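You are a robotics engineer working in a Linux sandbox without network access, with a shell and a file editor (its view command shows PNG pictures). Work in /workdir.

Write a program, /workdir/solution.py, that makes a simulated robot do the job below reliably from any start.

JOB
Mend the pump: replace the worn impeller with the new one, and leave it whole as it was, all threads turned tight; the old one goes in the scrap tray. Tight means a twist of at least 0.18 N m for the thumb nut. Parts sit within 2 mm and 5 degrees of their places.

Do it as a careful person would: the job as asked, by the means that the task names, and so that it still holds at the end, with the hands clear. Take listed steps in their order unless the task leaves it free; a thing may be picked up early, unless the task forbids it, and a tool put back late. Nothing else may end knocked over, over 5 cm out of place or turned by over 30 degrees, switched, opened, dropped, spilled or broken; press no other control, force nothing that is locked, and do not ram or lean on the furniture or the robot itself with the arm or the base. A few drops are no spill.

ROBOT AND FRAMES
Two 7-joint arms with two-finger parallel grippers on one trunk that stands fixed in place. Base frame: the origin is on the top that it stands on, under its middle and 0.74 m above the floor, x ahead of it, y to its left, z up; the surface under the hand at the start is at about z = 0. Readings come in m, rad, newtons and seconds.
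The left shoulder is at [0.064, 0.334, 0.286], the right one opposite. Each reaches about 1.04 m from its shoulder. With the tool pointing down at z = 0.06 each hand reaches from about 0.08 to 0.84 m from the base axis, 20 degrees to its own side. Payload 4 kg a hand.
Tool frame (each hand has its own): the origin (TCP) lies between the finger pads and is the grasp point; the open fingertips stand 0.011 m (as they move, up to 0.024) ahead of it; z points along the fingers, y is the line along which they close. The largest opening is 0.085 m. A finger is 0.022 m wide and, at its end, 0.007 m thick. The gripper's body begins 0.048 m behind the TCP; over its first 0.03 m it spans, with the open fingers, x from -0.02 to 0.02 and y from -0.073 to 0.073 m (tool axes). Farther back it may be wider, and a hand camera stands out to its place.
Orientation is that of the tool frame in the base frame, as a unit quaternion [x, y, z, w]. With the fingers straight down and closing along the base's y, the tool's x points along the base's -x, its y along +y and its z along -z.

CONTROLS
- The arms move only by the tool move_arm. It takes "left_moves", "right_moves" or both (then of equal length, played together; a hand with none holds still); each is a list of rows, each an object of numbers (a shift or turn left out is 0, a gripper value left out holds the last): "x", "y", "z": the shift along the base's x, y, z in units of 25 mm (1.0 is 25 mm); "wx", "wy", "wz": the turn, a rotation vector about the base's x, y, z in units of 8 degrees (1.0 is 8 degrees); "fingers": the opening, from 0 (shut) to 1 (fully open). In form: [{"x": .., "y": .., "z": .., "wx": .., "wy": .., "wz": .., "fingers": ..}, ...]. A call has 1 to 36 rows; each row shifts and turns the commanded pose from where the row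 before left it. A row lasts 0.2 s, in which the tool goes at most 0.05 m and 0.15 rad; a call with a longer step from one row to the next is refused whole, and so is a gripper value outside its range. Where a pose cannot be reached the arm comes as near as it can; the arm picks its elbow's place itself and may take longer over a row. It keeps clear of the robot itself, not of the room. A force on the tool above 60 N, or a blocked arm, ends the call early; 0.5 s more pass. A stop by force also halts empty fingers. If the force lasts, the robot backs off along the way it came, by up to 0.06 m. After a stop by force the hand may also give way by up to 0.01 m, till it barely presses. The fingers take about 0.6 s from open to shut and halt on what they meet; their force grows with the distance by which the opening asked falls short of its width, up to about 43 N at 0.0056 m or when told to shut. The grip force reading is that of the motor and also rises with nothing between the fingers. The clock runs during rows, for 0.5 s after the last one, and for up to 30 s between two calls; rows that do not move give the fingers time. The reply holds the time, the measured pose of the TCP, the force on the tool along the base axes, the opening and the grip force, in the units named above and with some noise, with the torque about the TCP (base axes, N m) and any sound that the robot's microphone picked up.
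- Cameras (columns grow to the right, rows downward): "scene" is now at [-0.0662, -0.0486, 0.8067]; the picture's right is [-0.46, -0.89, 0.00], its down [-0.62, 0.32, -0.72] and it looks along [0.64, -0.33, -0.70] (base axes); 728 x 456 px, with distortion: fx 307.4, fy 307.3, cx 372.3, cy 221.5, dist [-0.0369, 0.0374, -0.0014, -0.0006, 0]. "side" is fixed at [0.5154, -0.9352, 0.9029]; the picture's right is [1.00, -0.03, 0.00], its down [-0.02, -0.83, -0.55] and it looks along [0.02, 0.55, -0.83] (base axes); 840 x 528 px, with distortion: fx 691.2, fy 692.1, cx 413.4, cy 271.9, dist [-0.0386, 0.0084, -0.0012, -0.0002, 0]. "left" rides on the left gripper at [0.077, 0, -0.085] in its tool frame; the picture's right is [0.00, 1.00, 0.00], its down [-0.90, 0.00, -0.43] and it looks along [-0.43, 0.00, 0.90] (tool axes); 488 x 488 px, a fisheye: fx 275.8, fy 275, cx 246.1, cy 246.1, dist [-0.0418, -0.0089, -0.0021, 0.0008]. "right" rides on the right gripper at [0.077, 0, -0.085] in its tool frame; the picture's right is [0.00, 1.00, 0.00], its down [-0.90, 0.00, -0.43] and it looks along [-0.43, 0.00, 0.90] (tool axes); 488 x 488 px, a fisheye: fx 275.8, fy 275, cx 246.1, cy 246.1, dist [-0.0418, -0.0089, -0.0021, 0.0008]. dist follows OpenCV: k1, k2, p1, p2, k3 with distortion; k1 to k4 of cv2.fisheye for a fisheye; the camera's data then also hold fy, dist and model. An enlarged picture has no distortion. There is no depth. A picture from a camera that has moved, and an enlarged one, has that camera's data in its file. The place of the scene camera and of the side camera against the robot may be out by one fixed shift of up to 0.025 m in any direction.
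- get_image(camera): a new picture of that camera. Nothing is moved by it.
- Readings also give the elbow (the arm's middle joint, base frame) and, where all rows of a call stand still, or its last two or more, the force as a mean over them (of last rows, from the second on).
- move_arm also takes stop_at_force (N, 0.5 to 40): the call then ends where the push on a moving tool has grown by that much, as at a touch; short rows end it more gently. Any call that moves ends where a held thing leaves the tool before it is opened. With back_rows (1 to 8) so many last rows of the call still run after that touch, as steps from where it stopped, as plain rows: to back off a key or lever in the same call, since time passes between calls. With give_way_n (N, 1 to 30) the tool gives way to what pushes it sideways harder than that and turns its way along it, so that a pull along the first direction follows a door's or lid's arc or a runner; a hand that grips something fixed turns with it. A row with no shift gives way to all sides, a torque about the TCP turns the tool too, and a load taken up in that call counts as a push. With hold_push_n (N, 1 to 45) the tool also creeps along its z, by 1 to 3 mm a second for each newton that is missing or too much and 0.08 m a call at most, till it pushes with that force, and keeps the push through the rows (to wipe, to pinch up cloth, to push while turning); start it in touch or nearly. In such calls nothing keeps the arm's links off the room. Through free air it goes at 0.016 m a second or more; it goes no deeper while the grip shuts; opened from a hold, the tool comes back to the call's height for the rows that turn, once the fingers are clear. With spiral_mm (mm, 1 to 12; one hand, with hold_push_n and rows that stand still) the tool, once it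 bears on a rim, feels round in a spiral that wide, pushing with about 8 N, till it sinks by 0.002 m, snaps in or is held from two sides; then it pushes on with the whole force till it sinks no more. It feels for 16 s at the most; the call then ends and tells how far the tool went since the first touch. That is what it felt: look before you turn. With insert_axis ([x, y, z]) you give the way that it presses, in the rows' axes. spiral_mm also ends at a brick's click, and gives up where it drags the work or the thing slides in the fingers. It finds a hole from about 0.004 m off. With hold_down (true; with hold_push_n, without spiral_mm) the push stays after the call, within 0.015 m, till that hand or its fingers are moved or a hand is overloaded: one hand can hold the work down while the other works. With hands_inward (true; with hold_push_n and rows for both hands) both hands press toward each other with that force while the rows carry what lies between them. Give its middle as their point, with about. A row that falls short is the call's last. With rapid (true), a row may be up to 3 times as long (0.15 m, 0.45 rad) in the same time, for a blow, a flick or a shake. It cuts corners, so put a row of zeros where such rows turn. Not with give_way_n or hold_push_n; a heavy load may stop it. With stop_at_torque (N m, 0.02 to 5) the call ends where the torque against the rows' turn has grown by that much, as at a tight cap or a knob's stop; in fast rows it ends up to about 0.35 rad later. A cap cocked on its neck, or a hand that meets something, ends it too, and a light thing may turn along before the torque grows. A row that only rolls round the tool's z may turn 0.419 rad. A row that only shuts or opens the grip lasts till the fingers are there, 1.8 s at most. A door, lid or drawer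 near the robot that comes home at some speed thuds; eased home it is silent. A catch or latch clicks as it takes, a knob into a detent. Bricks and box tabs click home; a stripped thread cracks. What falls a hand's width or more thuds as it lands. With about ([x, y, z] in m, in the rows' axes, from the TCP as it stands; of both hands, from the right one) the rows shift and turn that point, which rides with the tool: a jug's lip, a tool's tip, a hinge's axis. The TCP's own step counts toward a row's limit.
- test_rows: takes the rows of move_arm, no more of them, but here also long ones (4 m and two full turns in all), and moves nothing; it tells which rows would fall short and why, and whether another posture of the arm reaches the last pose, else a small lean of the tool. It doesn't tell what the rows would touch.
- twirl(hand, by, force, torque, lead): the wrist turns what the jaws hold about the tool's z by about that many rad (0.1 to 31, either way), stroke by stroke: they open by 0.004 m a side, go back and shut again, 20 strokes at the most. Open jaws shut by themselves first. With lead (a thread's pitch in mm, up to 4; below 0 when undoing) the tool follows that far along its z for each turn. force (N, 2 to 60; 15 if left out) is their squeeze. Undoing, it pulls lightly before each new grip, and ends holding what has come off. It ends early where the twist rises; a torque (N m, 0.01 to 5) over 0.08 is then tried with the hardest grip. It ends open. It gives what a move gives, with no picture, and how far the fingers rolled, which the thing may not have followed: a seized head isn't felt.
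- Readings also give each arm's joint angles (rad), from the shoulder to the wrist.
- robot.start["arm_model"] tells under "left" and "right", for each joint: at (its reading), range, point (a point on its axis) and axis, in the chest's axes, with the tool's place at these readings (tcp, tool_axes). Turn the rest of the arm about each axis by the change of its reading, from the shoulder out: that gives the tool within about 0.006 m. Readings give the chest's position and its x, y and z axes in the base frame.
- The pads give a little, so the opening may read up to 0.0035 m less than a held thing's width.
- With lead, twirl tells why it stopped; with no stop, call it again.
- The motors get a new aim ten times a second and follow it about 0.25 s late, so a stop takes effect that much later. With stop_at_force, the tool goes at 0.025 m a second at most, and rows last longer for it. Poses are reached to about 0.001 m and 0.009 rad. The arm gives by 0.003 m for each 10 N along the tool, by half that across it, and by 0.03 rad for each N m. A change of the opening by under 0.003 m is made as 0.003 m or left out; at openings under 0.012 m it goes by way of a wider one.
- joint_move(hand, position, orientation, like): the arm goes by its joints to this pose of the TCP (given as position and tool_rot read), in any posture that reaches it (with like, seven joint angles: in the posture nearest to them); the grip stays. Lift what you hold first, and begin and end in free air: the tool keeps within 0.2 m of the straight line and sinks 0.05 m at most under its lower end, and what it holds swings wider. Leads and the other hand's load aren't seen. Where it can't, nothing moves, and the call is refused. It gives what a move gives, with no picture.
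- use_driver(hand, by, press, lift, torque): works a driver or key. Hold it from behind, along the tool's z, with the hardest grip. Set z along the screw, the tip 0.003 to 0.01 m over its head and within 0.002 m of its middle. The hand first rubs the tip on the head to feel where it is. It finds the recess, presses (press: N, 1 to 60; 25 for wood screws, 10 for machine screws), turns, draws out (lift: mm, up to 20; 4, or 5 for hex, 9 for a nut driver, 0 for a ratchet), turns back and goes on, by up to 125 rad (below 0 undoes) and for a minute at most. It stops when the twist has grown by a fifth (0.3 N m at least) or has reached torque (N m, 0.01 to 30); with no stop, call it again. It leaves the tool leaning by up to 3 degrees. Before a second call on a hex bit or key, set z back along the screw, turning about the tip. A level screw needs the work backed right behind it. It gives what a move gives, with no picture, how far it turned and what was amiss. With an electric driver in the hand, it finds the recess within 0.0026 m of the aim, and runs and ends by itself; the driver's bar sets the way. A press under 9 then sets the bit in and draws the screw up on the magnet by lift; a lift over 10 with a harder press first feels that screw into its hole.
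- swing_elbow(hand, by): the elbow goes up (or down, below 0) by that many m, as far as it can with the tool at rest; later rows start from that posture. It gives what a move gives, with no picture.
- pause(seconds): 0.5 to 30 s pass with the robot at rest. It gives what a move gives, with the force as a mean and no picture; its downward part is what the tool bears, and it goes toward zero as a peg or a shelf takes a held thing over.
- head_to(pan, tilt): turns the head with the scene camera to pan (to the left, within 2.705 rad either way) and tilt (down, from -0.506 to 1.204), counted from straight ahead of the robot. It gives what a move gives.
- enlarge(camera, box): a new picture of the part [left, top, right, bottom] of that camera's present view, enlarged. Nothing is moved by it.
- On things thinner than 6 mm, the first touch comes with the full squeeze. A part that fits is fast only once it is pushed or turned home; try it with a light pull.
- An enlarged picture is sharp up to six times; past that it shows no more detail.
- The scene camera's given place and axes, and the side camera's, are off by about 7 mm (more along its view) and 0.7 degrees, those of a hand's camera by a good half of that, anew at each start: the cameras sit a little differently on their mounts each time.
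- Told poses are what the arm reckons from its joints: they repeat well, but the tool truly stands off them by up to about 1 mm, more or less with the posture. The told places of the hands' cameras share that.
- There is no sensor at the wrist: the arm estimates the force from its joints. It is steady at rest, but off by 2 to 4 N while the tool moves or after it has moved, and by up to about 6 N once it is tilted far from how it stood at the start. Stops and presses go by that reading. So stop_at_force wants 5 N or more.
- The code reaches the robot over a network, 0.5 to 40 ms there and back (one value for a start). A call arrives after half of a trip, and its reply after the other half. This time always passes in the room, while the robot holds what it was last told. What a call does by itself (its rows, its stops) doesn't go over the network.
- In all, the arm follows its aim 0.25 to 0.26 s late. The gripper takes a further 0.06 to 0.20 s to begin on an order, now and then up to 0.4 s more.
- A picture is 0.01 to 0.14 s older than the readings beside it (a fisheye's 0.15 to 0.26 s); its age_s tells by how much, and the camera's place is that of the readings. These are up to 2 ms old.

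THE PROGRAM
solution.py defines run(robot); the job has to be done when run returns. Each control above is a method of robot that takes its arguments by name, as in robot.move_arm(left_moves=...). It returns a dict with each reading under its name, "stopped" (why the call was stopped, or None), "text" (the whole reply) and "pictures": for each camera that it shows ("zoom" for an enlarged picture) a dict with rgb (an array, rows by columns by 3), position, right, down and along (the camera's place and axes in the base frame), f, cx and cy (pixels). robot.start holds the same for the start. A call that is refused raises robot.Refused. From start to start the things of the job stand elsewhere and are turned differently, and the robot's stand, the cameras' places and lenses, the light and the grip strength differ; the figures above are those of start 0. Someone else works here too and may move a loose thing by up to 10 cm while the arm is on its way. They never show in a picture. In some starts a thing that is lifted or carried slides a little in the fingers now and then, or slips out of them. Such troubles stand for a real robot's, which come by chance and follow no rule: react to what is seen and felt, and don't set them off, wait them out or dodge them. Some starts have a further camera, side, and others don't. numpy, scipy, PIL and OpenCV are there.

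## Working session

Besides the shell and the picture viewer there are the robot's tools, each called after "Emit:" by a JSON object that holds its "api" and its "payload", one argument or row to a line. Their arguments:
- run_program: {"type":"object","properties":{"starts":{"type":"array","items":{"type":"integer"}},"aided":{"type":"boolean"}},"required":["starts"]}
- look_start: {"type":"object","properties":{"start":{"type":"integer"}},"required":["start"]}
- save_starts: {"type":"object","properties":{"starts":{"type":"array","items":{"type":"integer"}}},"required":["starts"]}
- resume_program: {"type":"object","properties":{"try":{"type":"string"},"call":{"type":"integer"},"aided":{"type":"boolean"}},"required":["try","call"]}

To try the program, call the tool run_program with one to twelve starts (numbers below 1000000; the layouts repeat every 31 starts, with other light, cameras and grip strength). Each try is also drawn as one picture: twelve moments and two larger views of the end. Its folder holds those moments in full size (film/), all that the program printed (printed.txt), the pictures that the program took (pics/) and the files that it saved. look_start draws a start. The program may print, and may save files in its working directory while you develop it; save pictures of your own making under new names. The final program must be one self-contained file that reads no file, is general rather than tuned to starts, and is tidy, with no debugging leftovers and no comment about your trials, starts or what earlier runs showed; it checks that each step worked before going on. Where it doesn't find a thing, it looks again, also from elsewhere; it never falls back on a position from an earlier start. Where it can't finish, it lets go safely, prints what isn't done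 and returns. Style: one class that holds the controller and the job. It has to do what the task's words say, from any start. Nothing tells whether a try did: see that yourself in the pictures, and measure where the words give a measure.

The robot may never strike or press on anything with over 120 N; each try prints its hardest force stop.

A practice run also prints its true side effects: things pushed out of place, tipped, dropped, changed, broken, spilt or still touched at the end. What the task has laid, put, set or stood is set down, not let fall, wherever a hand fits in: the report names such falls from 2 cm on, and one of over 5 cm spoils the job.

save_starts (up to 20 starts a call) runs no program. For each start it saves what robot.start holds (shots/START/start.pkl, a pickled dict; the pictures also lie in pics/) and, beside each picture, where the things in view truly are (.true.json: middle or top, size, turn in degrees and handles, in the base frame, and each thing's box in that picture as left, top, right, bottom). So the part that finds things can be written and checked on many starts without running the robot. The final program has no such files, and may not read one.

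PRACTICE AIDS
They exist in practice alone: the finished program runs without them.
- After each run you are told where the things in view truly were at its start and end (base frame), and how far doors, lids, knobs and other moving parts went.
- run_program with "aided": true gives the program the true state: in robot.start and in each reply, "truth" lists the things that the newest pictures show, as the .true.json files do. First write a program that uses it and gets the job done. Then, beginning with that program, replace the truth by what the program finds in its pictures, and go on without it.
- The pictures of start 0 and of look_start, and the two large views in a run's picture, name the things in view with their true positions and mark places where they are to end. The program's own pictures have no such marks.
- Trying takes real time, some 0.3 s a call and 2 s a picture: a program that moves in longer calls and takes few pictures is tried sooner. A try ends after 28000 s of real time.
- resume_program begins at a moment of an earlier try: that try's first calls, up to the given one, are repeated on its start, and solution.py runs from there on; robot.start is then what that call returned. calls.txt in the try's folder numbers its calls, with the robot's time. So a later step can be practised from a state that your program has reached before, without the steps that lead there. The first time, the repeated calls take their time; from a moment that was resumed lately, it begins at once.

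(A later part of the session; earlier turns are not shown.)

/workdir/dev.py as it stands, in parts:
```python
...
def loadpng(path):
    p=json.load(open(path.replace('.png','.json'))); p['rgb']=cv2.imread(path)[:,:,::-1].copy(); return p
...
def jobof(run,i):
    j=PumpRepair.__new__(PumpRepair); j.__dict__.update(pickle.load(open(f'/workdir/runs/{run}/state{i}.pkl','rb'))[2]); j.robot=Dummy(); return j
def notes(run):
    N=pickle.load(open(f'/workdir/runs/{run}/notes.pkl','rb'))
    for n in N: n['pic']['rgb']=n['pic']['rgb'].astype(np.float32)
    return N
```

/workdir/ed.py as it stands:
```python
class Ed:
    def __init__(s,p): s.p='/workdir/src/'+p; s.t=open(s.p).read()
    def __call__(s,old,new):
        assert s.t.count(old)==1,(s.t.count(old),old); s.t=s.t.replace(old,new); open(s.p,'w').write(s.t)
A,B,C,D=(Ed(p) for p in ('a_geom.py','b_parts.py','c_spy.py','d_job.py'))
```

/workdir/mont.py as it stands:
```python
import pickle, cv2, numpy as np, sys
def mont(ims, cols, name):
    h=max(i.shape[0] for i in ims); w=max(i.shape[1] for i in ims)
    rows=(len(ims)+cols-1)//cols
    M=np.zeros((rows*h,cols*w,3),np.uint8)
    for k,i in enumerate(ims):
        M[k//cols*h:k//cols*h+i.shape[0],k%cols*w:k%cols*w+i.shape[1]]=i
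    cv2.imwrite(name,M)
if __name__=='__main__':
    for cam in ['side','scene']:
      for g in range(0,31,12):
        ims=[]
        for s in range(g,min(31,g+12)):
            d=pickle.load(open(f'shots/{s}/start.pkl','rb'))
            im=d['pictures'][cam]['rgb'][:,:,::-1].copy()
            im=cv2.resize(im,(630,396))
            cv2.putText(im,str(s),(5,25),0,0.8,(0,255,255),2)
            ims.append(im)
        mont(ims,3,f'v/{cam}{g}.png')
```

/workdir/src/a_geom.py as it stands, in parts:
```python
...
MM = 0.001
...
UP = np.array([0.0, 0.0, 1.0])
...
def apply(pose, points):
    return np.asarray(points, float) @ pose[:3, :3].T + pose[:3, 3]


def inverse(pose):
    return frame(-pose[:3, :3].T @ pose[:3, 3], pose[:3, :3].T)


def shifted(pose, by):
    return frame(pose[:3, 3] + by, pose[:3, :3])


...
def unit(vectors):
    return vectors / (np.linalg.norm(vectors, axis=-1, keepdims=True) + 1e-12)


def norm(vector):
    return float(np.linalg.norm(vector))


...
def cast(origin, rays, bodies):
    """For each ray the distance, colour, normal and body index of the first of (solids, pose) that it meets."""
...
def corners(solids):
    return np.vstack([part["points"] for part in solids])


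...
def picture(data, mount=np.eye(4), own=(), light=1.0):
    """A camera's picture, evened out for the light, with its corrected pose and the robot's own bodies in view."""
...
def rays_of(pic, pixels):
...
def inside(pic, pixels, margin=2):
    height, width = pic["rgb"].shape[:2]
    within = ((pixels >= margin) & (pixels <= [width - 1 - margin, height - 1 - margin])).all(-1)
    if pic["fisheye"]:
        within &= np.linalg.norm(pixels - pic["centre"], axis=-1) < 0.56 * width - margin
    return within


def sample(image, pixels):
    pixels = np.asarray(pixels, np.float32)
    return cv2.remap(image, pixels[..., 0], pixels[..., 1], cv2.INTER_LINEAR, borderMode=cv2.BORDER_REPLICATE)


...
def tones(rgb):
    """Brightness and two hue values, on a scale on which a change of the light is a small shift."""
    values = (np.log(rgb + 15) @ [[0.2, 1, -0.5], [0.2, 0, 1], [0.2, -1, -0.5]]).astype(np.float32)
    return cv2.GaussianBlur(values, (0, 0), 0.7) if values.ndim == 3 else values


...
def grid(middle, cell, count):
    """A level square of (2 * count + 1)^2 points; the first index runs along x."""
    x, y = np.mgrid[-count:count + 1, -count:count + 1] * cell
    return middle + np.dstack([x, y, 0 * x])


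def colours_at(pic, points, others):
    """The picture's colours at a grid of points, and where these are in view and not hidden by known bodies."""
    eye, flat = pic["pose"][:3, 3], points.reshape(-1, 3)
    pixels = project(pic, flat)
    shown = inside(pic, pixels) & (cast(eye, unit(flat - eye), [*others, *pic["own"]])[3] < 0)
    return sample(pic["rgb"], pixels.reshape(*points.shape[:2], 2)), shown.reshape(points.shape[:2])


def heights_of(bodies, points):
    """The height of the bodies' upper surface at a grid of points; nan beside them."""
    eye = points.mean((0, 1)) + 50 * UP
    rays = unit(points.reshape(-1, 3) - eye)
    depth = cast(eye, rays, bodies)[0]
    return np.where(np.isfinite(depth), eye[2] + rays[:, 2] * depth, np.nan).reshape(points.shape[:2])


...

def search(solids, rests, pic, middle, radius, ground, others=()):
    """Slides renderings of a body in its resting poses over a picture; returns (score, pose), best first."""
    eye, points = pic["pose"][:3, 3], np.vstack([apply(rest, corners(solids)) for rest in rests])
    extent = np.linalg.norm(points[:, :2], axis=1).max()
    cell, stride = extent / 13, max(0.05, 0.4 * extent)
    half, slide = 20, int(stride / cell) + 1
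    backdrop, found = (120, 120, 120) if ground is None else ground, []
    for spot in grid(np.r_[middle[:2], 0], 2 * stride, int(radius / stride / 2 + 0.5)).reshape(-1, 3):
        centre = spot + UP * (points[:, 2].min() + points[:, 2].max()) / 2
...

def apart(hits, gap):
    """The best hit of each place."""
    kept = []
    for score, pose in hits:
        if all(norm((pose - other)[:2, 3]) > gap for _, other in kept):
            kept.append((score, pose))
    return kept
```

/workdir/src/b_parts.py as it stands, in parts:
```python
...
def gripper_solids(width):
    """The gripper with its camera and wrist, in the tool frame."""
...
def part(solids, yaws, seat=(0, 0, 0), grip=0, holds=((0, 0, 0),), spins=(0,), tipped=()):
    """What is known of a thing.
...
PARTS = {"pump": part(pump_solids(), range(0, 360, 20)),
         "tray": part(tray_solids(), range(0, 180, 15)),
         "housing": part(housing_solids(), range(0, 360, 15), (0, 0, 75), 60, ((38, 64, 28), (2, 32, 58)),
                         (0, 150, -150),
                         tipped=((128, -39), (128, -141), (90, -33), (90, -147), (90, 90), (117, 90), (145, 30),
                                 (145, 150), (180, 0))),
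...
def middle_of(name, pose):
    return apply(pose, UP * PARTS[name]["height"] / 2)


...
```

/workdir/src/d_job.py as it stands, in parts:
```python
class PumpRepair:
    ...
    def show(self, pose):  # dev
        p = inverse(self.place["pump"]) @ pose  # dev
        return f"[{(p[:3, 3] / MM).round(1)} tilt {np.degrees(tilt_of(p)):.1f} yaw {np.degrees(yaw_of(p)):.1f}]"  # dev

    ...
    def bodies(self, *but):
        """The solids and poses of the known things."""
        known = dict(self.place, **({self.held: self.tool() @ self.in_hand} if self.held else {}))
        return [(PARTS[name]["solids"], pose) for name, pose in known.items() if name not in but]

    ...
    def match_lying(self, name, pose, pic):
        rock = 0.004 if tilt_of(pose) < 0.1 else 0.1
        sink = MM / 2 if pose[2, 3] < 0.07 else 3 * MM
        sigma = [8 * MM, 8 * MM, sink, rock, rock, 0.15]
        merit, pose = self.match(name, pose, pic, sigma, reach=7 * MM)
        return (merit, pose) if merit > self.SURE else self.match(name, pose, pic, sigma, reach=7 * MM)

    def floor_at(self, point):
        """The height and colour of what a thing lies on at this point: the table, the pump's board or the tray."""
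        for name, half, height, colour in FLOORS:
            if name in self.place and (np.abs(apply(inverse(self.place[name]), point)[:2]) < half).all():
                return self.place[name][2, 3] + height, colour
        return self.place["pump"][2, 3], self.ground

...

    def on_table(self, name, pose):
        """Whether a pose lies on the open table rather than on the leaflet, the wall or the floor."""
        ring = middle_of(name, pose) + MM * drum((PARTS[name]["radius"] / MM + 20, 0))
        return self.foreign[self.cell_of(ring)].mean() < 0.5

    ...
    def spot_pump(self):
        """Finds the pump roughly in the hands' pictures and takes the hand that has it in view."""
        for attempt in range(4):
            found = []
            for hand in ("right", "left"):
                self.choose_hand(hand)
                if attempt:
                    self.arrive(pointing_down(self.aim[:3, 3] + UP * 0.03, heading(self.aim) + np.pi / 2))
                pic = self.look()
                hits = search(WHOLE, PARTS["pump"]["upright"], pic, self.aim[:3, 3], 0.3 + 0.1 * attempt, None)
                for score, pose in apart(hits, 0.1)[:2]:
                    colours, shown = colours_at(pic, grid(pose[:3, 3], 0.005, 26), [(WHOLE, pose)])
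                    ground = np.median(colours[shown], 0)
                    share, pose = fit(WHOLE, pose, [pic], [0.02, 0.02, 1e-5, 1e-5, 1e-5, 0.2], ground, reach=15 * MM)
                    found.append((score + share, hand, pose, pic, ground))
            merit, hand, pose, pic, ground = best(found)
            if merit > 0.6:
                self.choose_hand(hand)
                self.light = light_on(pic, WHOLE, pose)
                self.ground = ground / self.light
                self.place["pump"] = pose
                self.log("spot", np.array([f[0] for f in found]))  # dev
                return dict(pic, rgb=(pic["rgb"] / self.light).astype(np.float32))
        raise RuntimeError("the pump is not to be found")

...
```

```bash
cd /workdir && ls runs/029_start7 | head -70 | tr '\n' ' '; echo; ls runs/029_start7/pics | grep png | tr '\n' ' '; echo; grep -n "DROP\|SLIP\|FIND\|find\|sight" runs/029_start7/log.txt | cut -c1-170 | tail -40; cat t10.py; cat mm.py; grep -h "SLIP" runs/02[3-8]*/log.txt | cut -c1-110
```

```text
calls.txt f0038.jpg f0123.jpg f0131.jpg f0140.jpg f0235.jpg f0245.jpg f0252.jpg f0270.jpg f0276.jpg f0285.jpg f0287.jpg f0303.jpg f0327.jpg film film.png log.txt map.png notes.pkl pics printed.txt solution.py state0.pkl state1.pkl state2.pkl trace.txt 
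000_left.png 000_right.png 000_scene.png 000_side.png 002_right.png 005_left.png 012_zoom.png 014_right.png 019_zoom.png 021_right.png 026_zoom.png 028_right.png 033_zoom.png 035_right.png 046_zoom.png 149_zoom.png 151_right.png 158_zoom.png 168_zoom.png 272_zoom.png 281_right.png 283_zoom.png 290_zoom.png 309_zoom.png 313_right.png 316_zoom.png 323_right.png 326_zoom.png 328_zoom.png 335_right.png 343_right.png 346_zoom.png 353_right.png 361_right.png 370_right.png 373_zoom.png 381_right.png 
33: 379.0 #235 sight second nut [[-221.3  -44.9   -0. ] tilt 0.0 yaw -0.1] 0.0 [0.0, 0.0] | [ 370.8 -293.   211.1] yaw -135 F [0.2 0.2 0.1] w 36.8 j7 -0.415 el [ 0.26 -0.
34: 379.0 #235 FIND second nut | [ 370.8 -293.   211.1] yaw -135 F [0.2 0.2 0.1] w 36.8 j7 -0.415 el [ 0.26 -0.59  0.55] 
36: 391.2 #243 find second nut 0.83 [[-159.1  -37.9    0. ] tilt 0.0 yaw 44.9] | [ 369.8 -293.2  269.9] yaw 45 F [ 0.2  0.6 -0.6] w 84.9 j7 -2.443 el [ 0.08 -0.32  0.71] 
37: 392.9 #245 sight second nut [[-160.2  -37.2    0. ] tilt 0.0 yaw 47.0] 0.93 [0.93] | [ 369.8 -293.2  269.9] yaw 45 F [ 0.2  0.5 -0.5] w 84.9 j7 -2.443 el [ 0.08 -0.32
40: 400.5 #252 sight housing [[-0.1  0.1 74.4] tilt 0.0 yaw 0.1] 0.89 [0.89] | [ 559.  -417.4  179.6] yaw 45 F [0.4 0.4 0. ] w 42.3 j7 -2.445 el [ 0.28 -0.45  0.63] 
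47: 412.3 #266 DROP housing | [ 558.6 -417.2  200.9] yaw 45 F [ 0.4  0.8 -1.9] w 28.1 j7 -2.421 el [ 0.27 -0.44  0.63] 
49: 416.6 #266 SLIP housing [[-245.8  -70.7  141.1] tilt 0.3 yaw 0.0] | [ 334.5 -294.1  201.3] yaw 45 F [-0.3  0.   0.2] w 0.0 j7 -2.494 el [ 0.09 -0.33  0.71] the held t
50: 419.7 #270 sight housing [[-246.   -70.6   -0. ] tilt 0.0 yaw 0.0] 0.0 [0.0, 0.0] | [ 335.1 -294.2  231. ] yaw 45 F [-1.   0.7  0. ] w 38.9 j7 -2.419 el [ 0.07 -0.32 
51: 419.7 #270 FIND housing | [ 335.1 -294.2  231. ] yaw 45 F [-1.   0.7  0. ] w 38.9 j7 -2.419 el [ 0.07 -0.32  0.71] 
52: 424.4 #274 find housing 0.22 [[-167.8 -104.9    0. ] tilt 0.0 yaw 179.9] | [ 335.1 -294.5  269.6] yaw 45 F [-0.4  0.6 -0.5] w 85.1 j7 -2.34 el [ 0.05 -0.3   0.7 ] 
53: 455.4 #276 sight housing [[-170.  -103.7    0.1] tilt 0.0 yaw 114.3] 0.02 [0.02, 0.02, 0.03] | [ 335.1 -294.5  269.6] yaw 45 F [-0.3  0.5 -0.4] w 85.1 j7 -2.34 el [ 0
54: 455.4 #276 find housing 0.02 [[-149.4  -18.5    0. ] tilt 0.0 yaw 44.9] | [ 335.1 -294.5  269.6] yaw 45 F [-0.3  0.5 -0.4] w 85.1 j7 -2.34 el [ 0.05 -0.3   0.7 ] 
55: 455.4 #276 find housing -0.05 [[ 73.7 -63.9   0. ] tilt 0.0 yaw -15.1] | [ 335.1 -294.5  269.6] yaw 45 F [-0.3  0.5 -0.4] w 85.1 j7 -2.34 el [ 0.05 -0.3   0.7 ] 
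56: 463.4 #283 find housing 0.25 [[-149.4  -25.8    0. ] tilt 0.0 yaw -45.1] | [ 335.2 -294.   269.3] yaw 108 F [-0.8  0.  -0.4] w 85.1 j7 -1.251 el [ 0.05 -0.3   0.71] 
57: 494.4 #285 sight housing [[-158.2  -26.     0. ] tilt 0.0 yaw 96.0] 0.15 [0.15, 0.15] | [ 335.2 -294.   269.3] yaw 108 F [-0.8  0.  -0.4] w 85.1 j7 -1.251 el [ 0.05 -
58: 494.4 #285 find housing 0.17 [[-160.5  -97.5    0. ] tilt 0.0 yaw 179.9] | [ 335.2 -294.   269.3] yaw 108 F [-0.8  0.  -0.4] w 85.1 j7 -1.251 el [ 0.05 -0.3   0.71] 
59: 497.0 #287 sight housing [[-159.4  -96.     0. ] tilt 0.0 yaw -130.7] 0.04 [0.04, 0.04, 0.04, 0.03, 0.04] | [ 335.2 -294.   269.3] yaw 108 F [-0.8  0.  -0.3] w 85.1 j
60: 497.0 #287 find housing -0.1 [[-38.4 -63.7   0. ] tilt 0.0 yaw 14.9] | [ 335.2 -294.   269.3] yaw 108 F [-0.8  0.  -0.3] w 85.1 j7 -1.251 el [ 0.05 -0.3   0.71] 
61: 507.3 #294 find housing 0.06 [[123.1 -61.2   0. ] tilt 0.0 yaw 164.9] | [ 523.9 -453.6  269.7] yaw 171 F [-0.1  0.3  0.2] w 85.1 j7 -0.096 el [ 0.22 -0.44  0.66] 
62: 507.3 #294 find housing 0.05 [[-119.5  -86.4    0. ] tilt 0.0 yaw -45.1] | [ 523.9 -453.6  269.7] yaw 171 F [-0.1  0.3  0.2] w 85.1 j7 -0.096 el [ 0.22 -0.44  0.66] 
63: 507.3 #294 find housing 0.03 [[89.1 -5.1  0. ] tilt 0.0 yaw 74.9] | [ 523.9 -453.6  269.7] yaw 171 F [-0.1  0.3  0.2] w 85.1 j7 -0.096 el [ 0.22 -0.44  0.66] 
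64: 543.8 #301 find housing 0.25 [[-148.7  -20.1    0. ] tilt 0.0 yaw -45.1] | [ 402.7 -290.8  269.2] yaw -126 F [-1.   0.   1.3] w 85.1 j7 0.12 el [ 0.2  -0.52  0.64] 
65: 574.8 #303 sight housing [[-153.2  -17.6    0.1] tilt 0.1 yaw -72.1] 0.22 [0.18, 0.22, 0.18, 0.22, 0.17, 0.18, 0.2] | [ 402.7 -290.8  269.2] yaw -126 F [-1.  -0.1  1.
66: 574.8 #303 find housing 0.02 [[-51.1  55.2   0.1] tilt 0.0 yaw 179.9] | [ 402.7 -290.8  269.2] yaw -126 F [-1.  -0.1  1.2] w 85.1 j7 0.12 el [ 0.2  -0.52  0.64] 
67: 574.8 #303 find housing -0.0 [[-173.4  -76.1    0. ] tilt 0.0 yaw 134.9] | [ 402.7 -290.8  269.2] yaw -126 F [-1.  -0.1  1.2] w 85.1 j7 0.12 el [ 0.2  -0.52  0.64] 
68: 589.4 #310 find housing 0.1 [[-141.9   16.    42.2] tilt 90.0 yaw -75.1] | [ 629.5 -559.4  269.4] yaw 45 F [-1.   0.5  0.2] w 85.1 j7 -2.166 el [ 0.32 -0.51  0.57] 
69: 589.4 #310 find housing -0.03 [[-102.6 -101.9    0. ] tilt 0.0 yaw -165.1] | [ 629.5 -559.4  269.4] yaw 45 F [-1.   0.5  0.2] w 85.1 j7 -2.166 el [ 0.32 -0.51  0.57] 
70: 589.4 #310 find housing -0.04 [[138.9 -90.3   0. ] tilt 0.0 yaw 89.9] | [ 629.5 -559.4  269.4] yaw 45 F [-1.   0.5  0.2] w 85.1 j7 -2.166 el [ 0.32 -0.51  0.57] 
71: 625.9 #317 find housing 0.12 [[-118.4  -94.8    0. ] tilt 0.0 yaw 149.9] | [ 523.8 -453.2  269.6] yaw 108 F [ 0.6  0.4 -0.9] w 85.1 j7 -1.559 el [ 0.23 -0.55  0.6 ] 
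72: 625.9 #317 find housing 0.08 [[126.7 -72.2   0. ] tilt 0.0 yaw 179.9] | [ 523.8 -453.2  269.6] yaw 108 F [ 0.6  0.4 -0.9] w 85.1 j7 -1.559 el [ 0.23 -0.55  0.6 ] 
73: 625.9 #317 find housing 0.04 [[89.1 -5.1  0. ] tilt 0.0 yaw 74.9] | [ 523.8 -453.2  269.6] yaw 108 F [ 0.6  0.4 -0.9] w 85.1 j7 -1.559 el [ 0.23 -0.55  0.6 ] 
75: 665.0 #325 find housing 0.21 [[-148.7  -12.8    0. ] tilt 0.0 yaw -45.1] | [ 402.9 -290.3  269.3] yaw 171 F [-0.4 -0.1 -0.6] w 85.1 j7 -0.4 el [ 0.12 -0.37  0.7 ] 
76: 695.9 #327 sight housing [[-152.8  -19.1    0.1] tilt 0.0 yaw -106.9] 0.1 [0.1, 0.14] | [ 402.9 -290.3  269.3] yaw 171 F [-0.6 -0.2 -0.7] w 85.1 j7 -0.4 el [ 0.12 -0.
77: 695.9 #327 find housing 0.11 [[-155.1  -79.8    0. ] tilt 0.0 yaw 149.9] | [ 402.9 -290.3  269.3] yaw 171 F [-0.6 -0.2 -0.7] w 85.1 j7 -0.4 el [ 0.12 -0.37  0.7 ] 
78: 695.9 #327 find housing 0.07 [[-136.5   43.3    0.1] tilt 0.0 yaw -150.1] | [ 402.9 -290.3  269.3] yaw 171 F [-0.6 -0.2 -0.7] w 85.1 j7 -0.4 el [ 0.12 -0.37  0.7 ] 
80: 707.4 #335 find housing 0.06 [[101.4  35.5   0.1] tilt 0.0 yaw 164.9] | [ 629.1 -558.7  269.5] yaw -126 F [-0.4 -0.8 -0.9] w 85.1 j7 1.216 el [ 0.33 -0.48  0.58] 
81: 707.4 #335 find housing -0.0 [[187.8 -12.4   0. ] tilt 0.0 yaw -165.1] | [ 629.1 -558.7  269.5] yaw -126 F [-0.4 -0.8 -0.9] w 85.1 j7 1.216 el [ 0.33 -0.48  0.58] 
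82: 707.4 #335 find housing -0.01 [[139. -61.   0.] tilt 0.0 yaw 164.9] | [ 629.1 -558.7  269.5] yaw -126 F [-0.4 -0.8 -0.9] w 85.1 j7 1.216 el [ 0.33 -0.48  0.58] 
120:    self.find(name, last[:3, 3])
122:  File "solution.py", line 998, in find
from dev import *
exec(open('/workdir/src/d_job.py').read())
N=pickle.load(open('runs/028_start21/notes.pkl','rb'))
job=pickle.load(open('runs/028_start21/state5.pkl','rb'))[2]
j=PumpRepair.__new__(PumpRepair); j.__dict__.update(job)
for n in N:
    if n['name']=='housing' and n['n']>340:
        pic=dict(n['pic'],rgb=n['pic']['rgb'].astype(np.float32)); pose=n['best'][0]; t=time.time()
        r=[j.match_lying('housing',pose@level((0,0,0),s),pic) for s in np.radians(range(0,150,15))]
        print(n['n'],round(n['best'][1],2),[round(x[0],2) for x in r],j.show(best(r)[1]),round(time.time()-t,1))
import sys,cv2
from mont import mont
cols=int(sys.argv[1]); h=int(sys.argv[2]); ims=[]
for f in sys.argv[3:]:
    im=cv2.imread(f)
    if h: im=cv2.resize(im,(int(im.shape[1]*h/im.shape[0]),h),interpolation=cv2.INTER_AREA)
    cv2.putText(im,f.split('/')[-1][:-4],(5,18),0,0.55,(0,255,255),1); ims.append(im)
mont(ims,cols,'v/m.png')
 504.6 #358 SLIP first nut [[-168.9  -11.1  156.5] tilt 0.2 yaw -35.8] | [ 431.4 -376.2  181.1] yaw -168 F [ 1
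 515.7 #372 SLIP first nut [[-153.4  -11.9  156.5] tilt 0.4 yaw 10.8] | [ 441.6 -387.9  181.2] yaw -147 F [ 2.
 516.2 #386 SLIP worn impeller [[ 68.8 -23.3 194.2] tilt 0.4 yaw -0.5] | [588.9 554.6 233.6] yaw -45 F [ 0.7 -
 559.0 #394 SLIP first nut [[-152.   -80.8  157.2] tilt 0.3 yaw -33.9] | [ 395.  -366.9  182.6] yaw 161 F [ 0.
 495.1 #352 SLIP housing [[-228.7   64.9  140.4] tilt 0.1 yaw -0.0] | [ 407.6 -243.7  199.8] yaw 45 F [ 1.8  0
```

```bash
cd /workdir && cp -r src src_v2 && python3 - <<'EOF'
from ed import *
A('''def likeness(solids, pose, pic, ground, others=()):
''','''def favour(seen, own, behind):
    """From -1 to 1: how far colours that are seen match one of `own` rather than `behind`, in shade or glare."""
    seen = tones(seen)
    errors = [np.min([(((seen - tones(np.hypot(colour, glare)) + [0.1, 0, 0]) / [0.25, 0.08, 0.08]) ** 2).sum(1)
                      + glare / 30 for glare in (0, 40, 70, 100, 130)], 0) for colour in (behind, *own)]
    return np.clip((np.minimum(errors[0], 25) - np.min(errors[1:], 0)) / 2, -1, 1)


def likeness(solids, pose, pic, ground, others=()):
''')
A('''    seen = tones(sample(pic["rgb"], pixels[None])[0])
    errors = [np.min([(((seen - tones(np.hypot(hit[1], glare)) + [0.1, 0, 0]) / [0.25, 0.08, 0.08]) ** 2).sum(1)
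                      + glare / 30 for glare in (0, 40, 70, 100, 130)], 0) for hit in (front, back)]
    votes = np.clip((np.minimum(errors[1], 25) - errors[0]) / 2, -1, 1) * (front[0] < back[0]) * (front[2][:, 2] > 0.4)
    return votes.sum() / max(np.abs(votes).sum(), 50)
''','''    votes = favour(sample(pic["rgb"], pixels[None])[0], [front[1]], back[1])
    votes *= (front[0] < back[0]) & (front[2][:, 2] > 0.4)
    return votes.sum() / max(np.abs(votes).sum(), 50)


def evidence(solids, pic, ground, others):
    """For each pixel, from 0 to 1: how far it shows the body's colours rather than those of the known things."""
    height, width = pic["rgb"].shape[:2]
    small = cv2.resize(pic["rgb"], (width // 2, height // 2), interpolation=cv2.INTER_AREA)
    pixels = np.indices(small.shape[1::-1]).T.reshape(-1, 2) * 2 + 0.5
    _, behind, _, owner = cast(pic["pose"][:3, 3], rays_of(pic, pixels), [*pic["own"], *others])
    behind[owner < 0] = ground
    votes = favour(small.reshape(-1, 3), {part["colour"] for part in solids}, behind)
    votes[(owner == 0) | ~inside(pic, pixels)] = -0.4
    return cv2.resize((votes.reshape(small.shape[:2]).astype(np.float32) + 1) / 2, (width, height))
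''')
EOF
cat > t12.py <<'EOF'
from dev import *
def runpic(j,run,f):
    d=loadpng(f'runs/{run}/pics/{f}.png'); p=picture(d,j.mount,[],j.light)
    return p
def withown(j,p,w):
    p['own']=[(gripper_solids(w),p['told']@inverse(j.camera))]; return p
if __name__=='__main__':
    ims=[]
    for run,i,fs in (('029_start7',2,['323_right','335_right','370_right']),('029_start28',2,None)):
        j=jobof(run,i); j.place.pop('housing')
        if fs is None: fs=[f.split('/')[-1][:-4] for f in sorted(glob.glob(f'runs/{run}/pics/*right.png'))][-3:]
        for f in fs:
            p=withown(j,runpic(j,run,f),0.085); t=time.time()
            e=evidence(PARTS['housing']['solids'],p,j.ground,j.bodies()); print(f,time.time()-t)
            ims+= [np.clip(p['rgb'][...,::-1],0,255).astype(np.uint8),np.dstack([(e*255).astype(np.uint8)]*3)]
    mont(ims,4,'v/m.png')
EOF
python3 t12.py
```

```text
323_right 0.23130178451538086
335_right 0.16672563552856445
370_right 0.15756773948669434
354_right 0.15652132034301758
363_right 0.15183234214782715
398_right 0.1636795997619629
```

View /workdir/v/m.png

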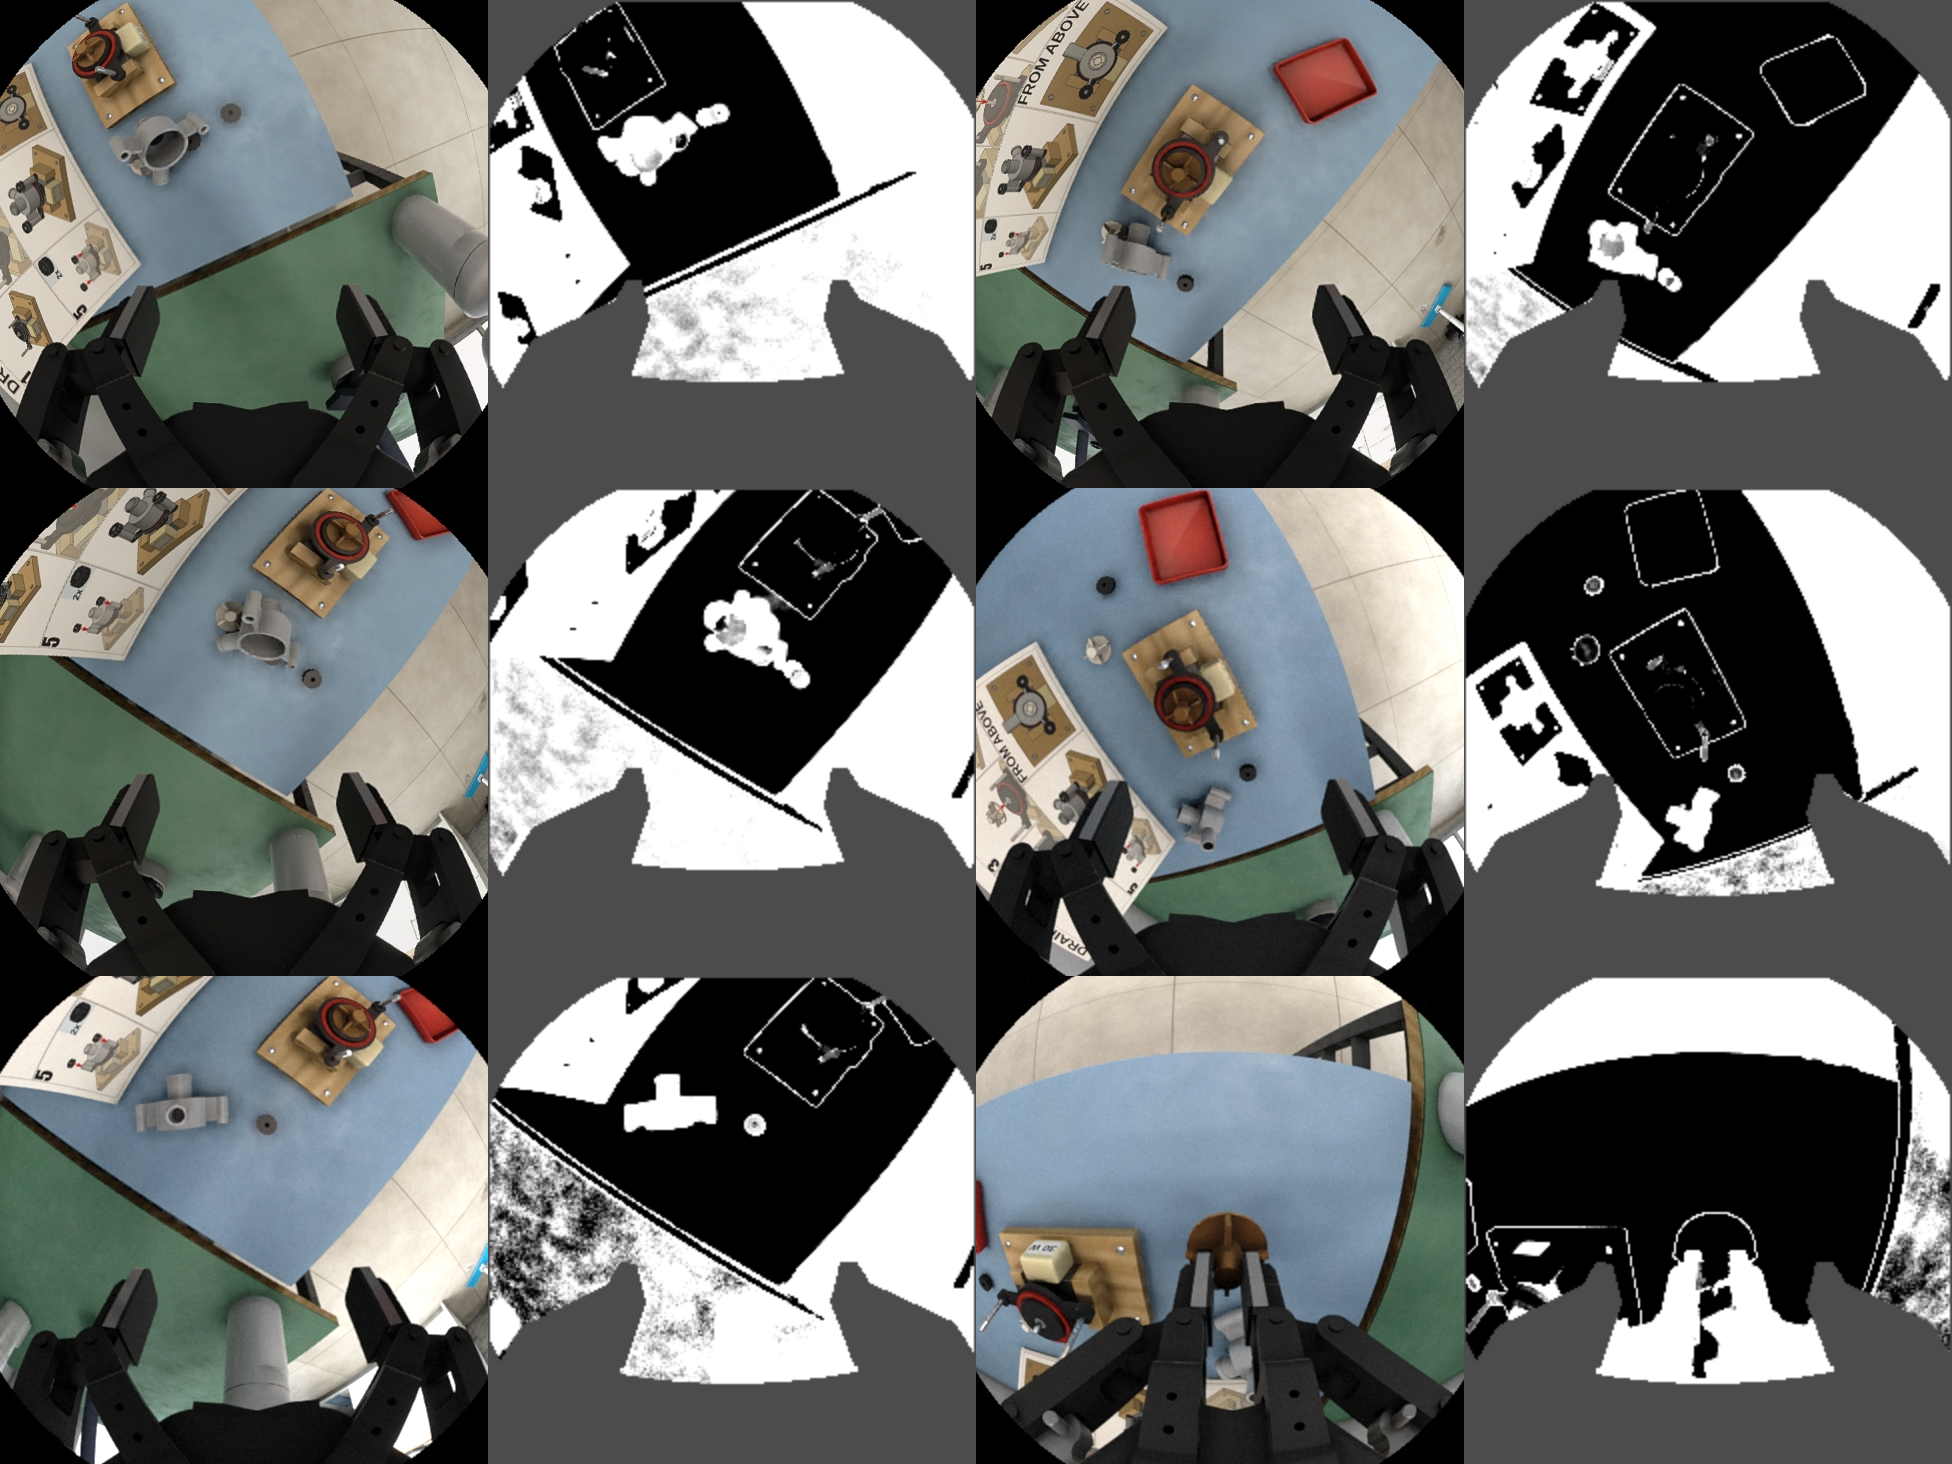

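```bash
cd /workdir && python3 - <<'EOF'
from ed import *
t=A.t
old=t[t.index('def search(solids'):t.index('def apart(')]
A(old,'''def by_colour(patch, shown, colour, mask):
    """How well a rendering's colours match a patch of a picture, in any light, for each shift between them."""
    patch, model, mask = tones(np.where(shown[..., None], patch, 120)), tones(colour), mask.astype(np.float32)
    brighter = cv2.matchTemplate(patch[..., 0].copy(), mask, cv2.TM_CCORR) - (model[..., 0] * mask).sum()
    error = cv2.matchTemplate(patch, model, cv2.TM_SQDIFF, mask=mask) - 0.9 * brighter ** 2 / mask.sum()
    return 1 - error / (model[mask > 0].var(0).sum() * mask.sum())


def by_shape(patch, shown, _, mask):
    """How far a rendering's silhouette overlaps a patch of evidence, for each shift between them."""
    patch, mask = np.where(shown, patch, 0.3).astype(np.float32), mask.astype(np.float32)
    about = cv2.dilate(mask, cv2.getStructuringElement(cv2.MORPH_ELLIPSE, (13, 13))) - mask
    within, beside = (cv2.matchTemplate(patch, shape, cv2.TM_CCORR) for shape in (mask, about))
    return within / (mask.sum() + beside)


def search(solids, rests, pic, middle, radius, compare, least=-np.inf):
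    """Slides renderings of a body in its resting poses over a picture; returns (score, pose), best first.

    A spot where a pose scores under `least` is given up.
    """
    eye, points = pic["pose"][:3, 3], np.vstack([apply(rest, corners(solids)) for rest in rests])
    extent = np.linalg.norm(points[:, :2], axis=1).max()
    cell, stride = extent / 13, max(0.05, 0.4 * extent)
    half, slide, found = 20, int(stride / cell) + 1, []
    for spot in grid(np.r_[middle[:2], 0], 2 * stride, int(radius / stride / 2 + 0.5)).reshape(-1, 3):
        centre = spot + UP * (points[:, 2].min() + points[:, 2].max()) / 2
        if norm((spot - middle)[:2]) > radius + stride:
            continue
        patch, shown = colours_at(pic, grid(centre, cell, half + slide), [])
        if shown[half:-half, half:-half].mean() < 0.05:
            continue
        rays = unit(grid(centre, cell, half).reshape(-1, 3) - eye)
        for rest in rests:
            _, colour, normal, owner = cast(eye, rays, [(solids, shifted(rest, spot))])
            mask = (owner == 0).reshape(2 * half + 1, -1)
            colour = np.where(mask[..., None], (colour * (0.75 + 0.25 * normal[:, 2:])).reshape(*mask.shape, 3), 120)
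            score = compare(patch, shown, colour, mask)
            top = np.unravel_index(score.argmax(), score.shape)
            if score[top] < least:
                break
            found.append((float(score[top]), shifted(rest, spot + np.r_[np.array(top) - slide, 0] * cell)))
    return sorted(found, key=lambda hit: -hit[0])


''')
A('''    """For each pixel, from 0 to 1: how far it shows the body's colours rather than those of the known things."""''',
'''    """The picture with, for each pixel from 0 to 1, how far it shows the body rather than the known things."""''')
A('''rays_of(pic, pixels), [*pic["own"], *others])
    behind[owner < 0] = ground
    votes = favour(small.reshape(-1, 3), {part["colour"] for part in solids}, behind)
    votes[(owner == 0) | ~inside(pic, pixels)] = -0.4
    return cv2.resize((votes.reshape(small.shape[:2]).astype(np.float32) + 1) / 2, (width, height))
''','''rays_of(pic, pixels), others)
    behind[owner < 0] = ground
    votes = favour(small.reshape(-1, 3), {part["colour"] for part in solids}, behind).astype(np.float32)
    return dict(pic, rgb=cv2.resize((votes.reshape(small.shape[:2]) + 1) / 2, (width, height)))
''')
t=D.t
old=t[t.index('    def floor_at('):t.index('    def on_table(')]
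D(old,'''    def floor_at(self, points, name):
        """The heights at which a thing would come to lie at these points: on the table or on a known thing."""
        return np.fmax(heights_of(self.bodies(name), np.reshape(points, (1, -1, 3)))[0], self.place["pump"][2, 3])

    def landings(self, name, pose, eye):
        """The poses along the line of sight through a pose in which the thing lies on something."""
        middle, foot = middle_of(name, pose), apply(pose, corners(PARTS[name]["solids"]))[:, 2].min()
        heights = self.place["pump"][2, 3] + np.arange(0, 0.14, 2 * MM)
        shifts = np.outer(heights - foot, (eye - middle) / (eye - middle)[2])
        lying = np.abs(self.floor_at(middle + shifts, name) - heights - MM / 10) < MM
        return [shifted(pose, shift) for shift in shifts[lying]] or [pose]

    def hits(self, name, pic, near, radius, fallen=False):
        """Where a picture may show a thing, best first: upright or, if fallen, anyhow; `near` is on its floor."""
        kind = PARTS[name]
        rests = [shifted(rest, UP * near[2]) for rest in kind["upright"] + kind["tipped"] * fallen]
        found = search(kind["solids"], rests, evidence(kind["solids"], pic, self.ground, self.bodies(name)),
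                       near, radius, by_shape, 0.15)
        return [hit for hit in found if self.on_table(name, hit[1])]

''')
D('''self.aim[:3, 3], 0.3 + 0.1 * attempt, None)''','''self.aim[:3, 3], 0.3 + 0.1 * attempt, by_colour)''')
EOF
cat > t13.py <<'EOF'
from t12 import *
for run,i,fs in (('029_start7',2,['323_right','335_right','370_right']),('029_start28',2,['354_right','363_right'])):
    j=jobof(run,i); j.place.pop('housing'); name='housing'
    for f in fs:
        p=withown(j,runpic(j,run,f),0.085); t=time.time()
        h=j.hits(name,p,j.place['pump'][:3,3]*[0,0,1]+p['pose'][:3,3]*[1,1,0],0.3,True); print(run,f,round(time.time()-t,1),len(h))
        for s,q in apart(h,0.03)[:3]: print('   ',round(s,2),j.show(q))
    for n in notes(run):
        if n['name']!=name or n['n']<268: continue
        p=n['pic']; t=time.time(); ax=p['pose'][:3,2]; near=p['pose'][:3,3]+ax*(0.03-p['pose'][2,3])/ax[2]; near[2]=j.place['pump'][2,3]
        h=j.hits(name,p,near,0,True); print(run,n['n'],round(time.time()-t,1),len(h),'was',round(n['best'][1],2),j.show(n['best'][0]))
        for s,q in h[:5]:
            if s<.3: continue
            t=time.time(); m,r=j.match_lying(name,q,p); print('   ',round(s,2),j.show(q),round(m,2),j.show(r),round(time.time()-t,1))
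EOF
python3 t13.py
```

```text
029_start7 323_right 9.4 1956
    0.67 [[-163.    -7.6   50.8] tilt 128.0 yaw -15.1]
    0.62 [[-126.2    0.1   41.5] tilt 117.0 yaw -95.1]
    0.6 [[-140.6   26.6   42.2] tilt 90.0 yaw -135.1]
029_start7 335_right 9.3 1912
    0.63 [[-154.6   -6.4   50.8] tilt 128.0 yaw -15.1]
    0.59 [[-122.7    9.4   29.1] tilt 90.0 yaw -95.1]
    0.52 [[-158.5   24.3   41.5] tilt 117.0 yaw 64.9]
029_start7 370_right 9.9 2057
    0.63 [[-159.1  -10.    50.8] tilt 128.0 yaw -15.1]
    0.56 [[-128.8   14.1   50.8] tilt 128.0 yaw -175.1]
    0.51 [[-160.5   25.4   50.8] tilt 128.0 yaw -175.1]
029_start7 270 0.4 192 was 0.0 [[-246.   -70.6   -0. ] tilt 0.0 yaw 0.0]
    0.48 [[-142.    -7.    42.2] tilt 90.0 yaw 144.9] 0.31 [[-138.6   -7.    42.2] tilt 96.0 yaw 136.8] 0.6
    0.45 [[-142.1   -8.6   29.1] tilt 90.0 yaw -95.1] 0.39 [[-136.4   -5.1   29.2] tilt 92.9 yaw -157.6] 0.5
    0.45 [[-154.5    0.4   42.2] tilt 90.0 yaw 164.9] 0.2 [[-150.5   -2.2   42.2] tilt 96.9 yaw -135.4] 0.6
    0.44 [[-142.3  -10.3   42.2] tilt 90.0 yaw 24.9] 0.3 [[-139.5   -8.    42.2] tilt 95.1 yaw 167.4] 0.6
    0.44 [[-142.1  -24.5   42.2] tilt 90.0 yaw 4.9] 0.27 [[-140.1  -22.4   42.1] tilt 93.1 yaw 54.0] 0.5
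029_start7 276 0.4 192 was 0.02 [[-170.  -103.7    0.1] tilt 0.0 yaw 114.3]
029_start7 285 0.1 0 was 0.15 [[-158.2  -26.     0. ] tilt 0.0 yaw 96.0]
029_start7 287 0.1 0 was 0.04 [[-159.4  -96.     0. ] tilt 0.0 yaw -130.7]
029_start7 303 0.4 192 was 0.22 [[-153.2  -17.6    0.1] tilt 0.1 yaw -72.1]
    0.42 [[-160.9  -17.4   50.8] tilt 128.0 yaw -155.1] 0.22 [[-157.6  -11.3   50.7] tilt 128.2 yaw -179.2] 0.7
    0.39 [[-142.6  -55.8   41.5] tilt 117.0 yaw -115.1] 0.12 [[-149.5  -53.8   41.5] tilt 110.8 yaw -73.6] 0.7
    0.39 [[-167.2  -18.9   41.5] tilt 117.0 yaw 4.9] 0.08 [[-159.9  -15.8   41.6] tilt 117.0 yaw -30.4] 0.7
    0.38 [[-157.5  -18.9   50.8] tilt 128.0 yaw -175.1] 0.18 [[-157.6  -11.4   50.7] tilt 128.3 yaw 44.3] 0.7
    0.38 [[-136.5  -46.6   29.1] tilt 90.0 yaw -95.1] 0.15 [[-140.2  -44.3   29.1] tilt 90.4 yaw 63.3] 0.7
029_start7 327 0.4 192 was 0.1 [[-152.8  -19.1    0.1] tilt 0.0 yaw -106.9]
029_start28 354_right 8.0 2007
    0.73 [[-202.6   72.    42.2] tilt 90.0 yaw -115.0]
    0.62 [[-159.2   79.4   42.2] tilt 90.0 yaw 145.0]
    0.61 [[-184.9  102.    50.8] tilt 128.0 yaw -135.0]
029_start28 363_right 9.0 2123
    0.86 [[-213.    75.    29.1] tilt 90.0 yaw 125.0]
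    0.65 [[-172.6   85.    50.8] tilt 128.0 yaw 45.0]
    0.54 [[-203.9  111.4   29.1] tilt 90.0 yaw 25.0]
029_start28 268 0.4 192 was 0.0 [[-132.    40.6   -0. ] tilt 0.0 yaw -67.5]
    0.69 [[-208.2   74.6   29.1] tilt 90.0 yaw 125.0] 0.77 [[-210.4   71.9   29. ] tilt 90.1 yaw -13.0] 0.2
    0.62 [[-205.5   72.4   42.2] tilt 90.0 yaw -115.0] 0.46 [[-206.3   66.6   42. ] tilt 90.7 yaw 104.1] 0.5
    0.6 [[-203.5   69.6   42.2] tilt 90.0 yaw 5.0] 0.52 [[-206.4   66.9   42. ] tilt 90.4 yaw -0.9] 0.6
    0.56 [[-198.    76.6   41.5] tilt 117.0 yaw 125.0] 0.25 [[-197.    74.6   41.5] tilt 120.5 yaw -88.8] 0.6
    0.55 [[-198.    56.8   42.2] tilt 90.0 yaw -95.0] 0.46 [[-206.3   66.7   42. ] tilt 90.5 yaw 104.1] 0.6
029_start28 274 0.4 121 was 0.22 [[-192.2   82.2    0.1] tilt 0.1 yaw -52.6]
    0.62 [[-204.1   82.4   29.1] tilt 90.0 yaw 125.0] 0.71 [[-210.5   71.6   29.2] tilt 90.1 yaw -22.1] 0.6
    0.54 [[-197.6   80.7   41.5] tilt 117.0 yaw 125.0] 0.26 [[-197.1   74.3   41.6] tilt 120.4 yaw -89.3] 0.7
    0.53 [[-192.6   70.8   29.1] tilt 90.0 yaw 145.0] 0.08 [[-183.3   69.3   29.1] tilt 94.7 yaw 7.9] 0.6
    0.53 [[-201.4   80.1   42.2] tilt 90.0 yaw -115.0] 0.25 [[-209.5   73.    42.1] tilt 88.1 yaw -179.2] 0.5
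    0.52 [[-191.7   78.9   50.8] tilt 128.0 yaw -95.0] 0.17 [[-190.1   72.6   50.8] tilt 127.5 yaw -79.2] 0.6
029_start28 297 0.1 0 was 0.18 [[-185.    75.6    0. ] tilt 0.0 yaw -71.0]
029_start28 321 0.1 0 was 0.97 [[-210.    71.3   29. ] tilt 90.0 yaw 137.0]
```

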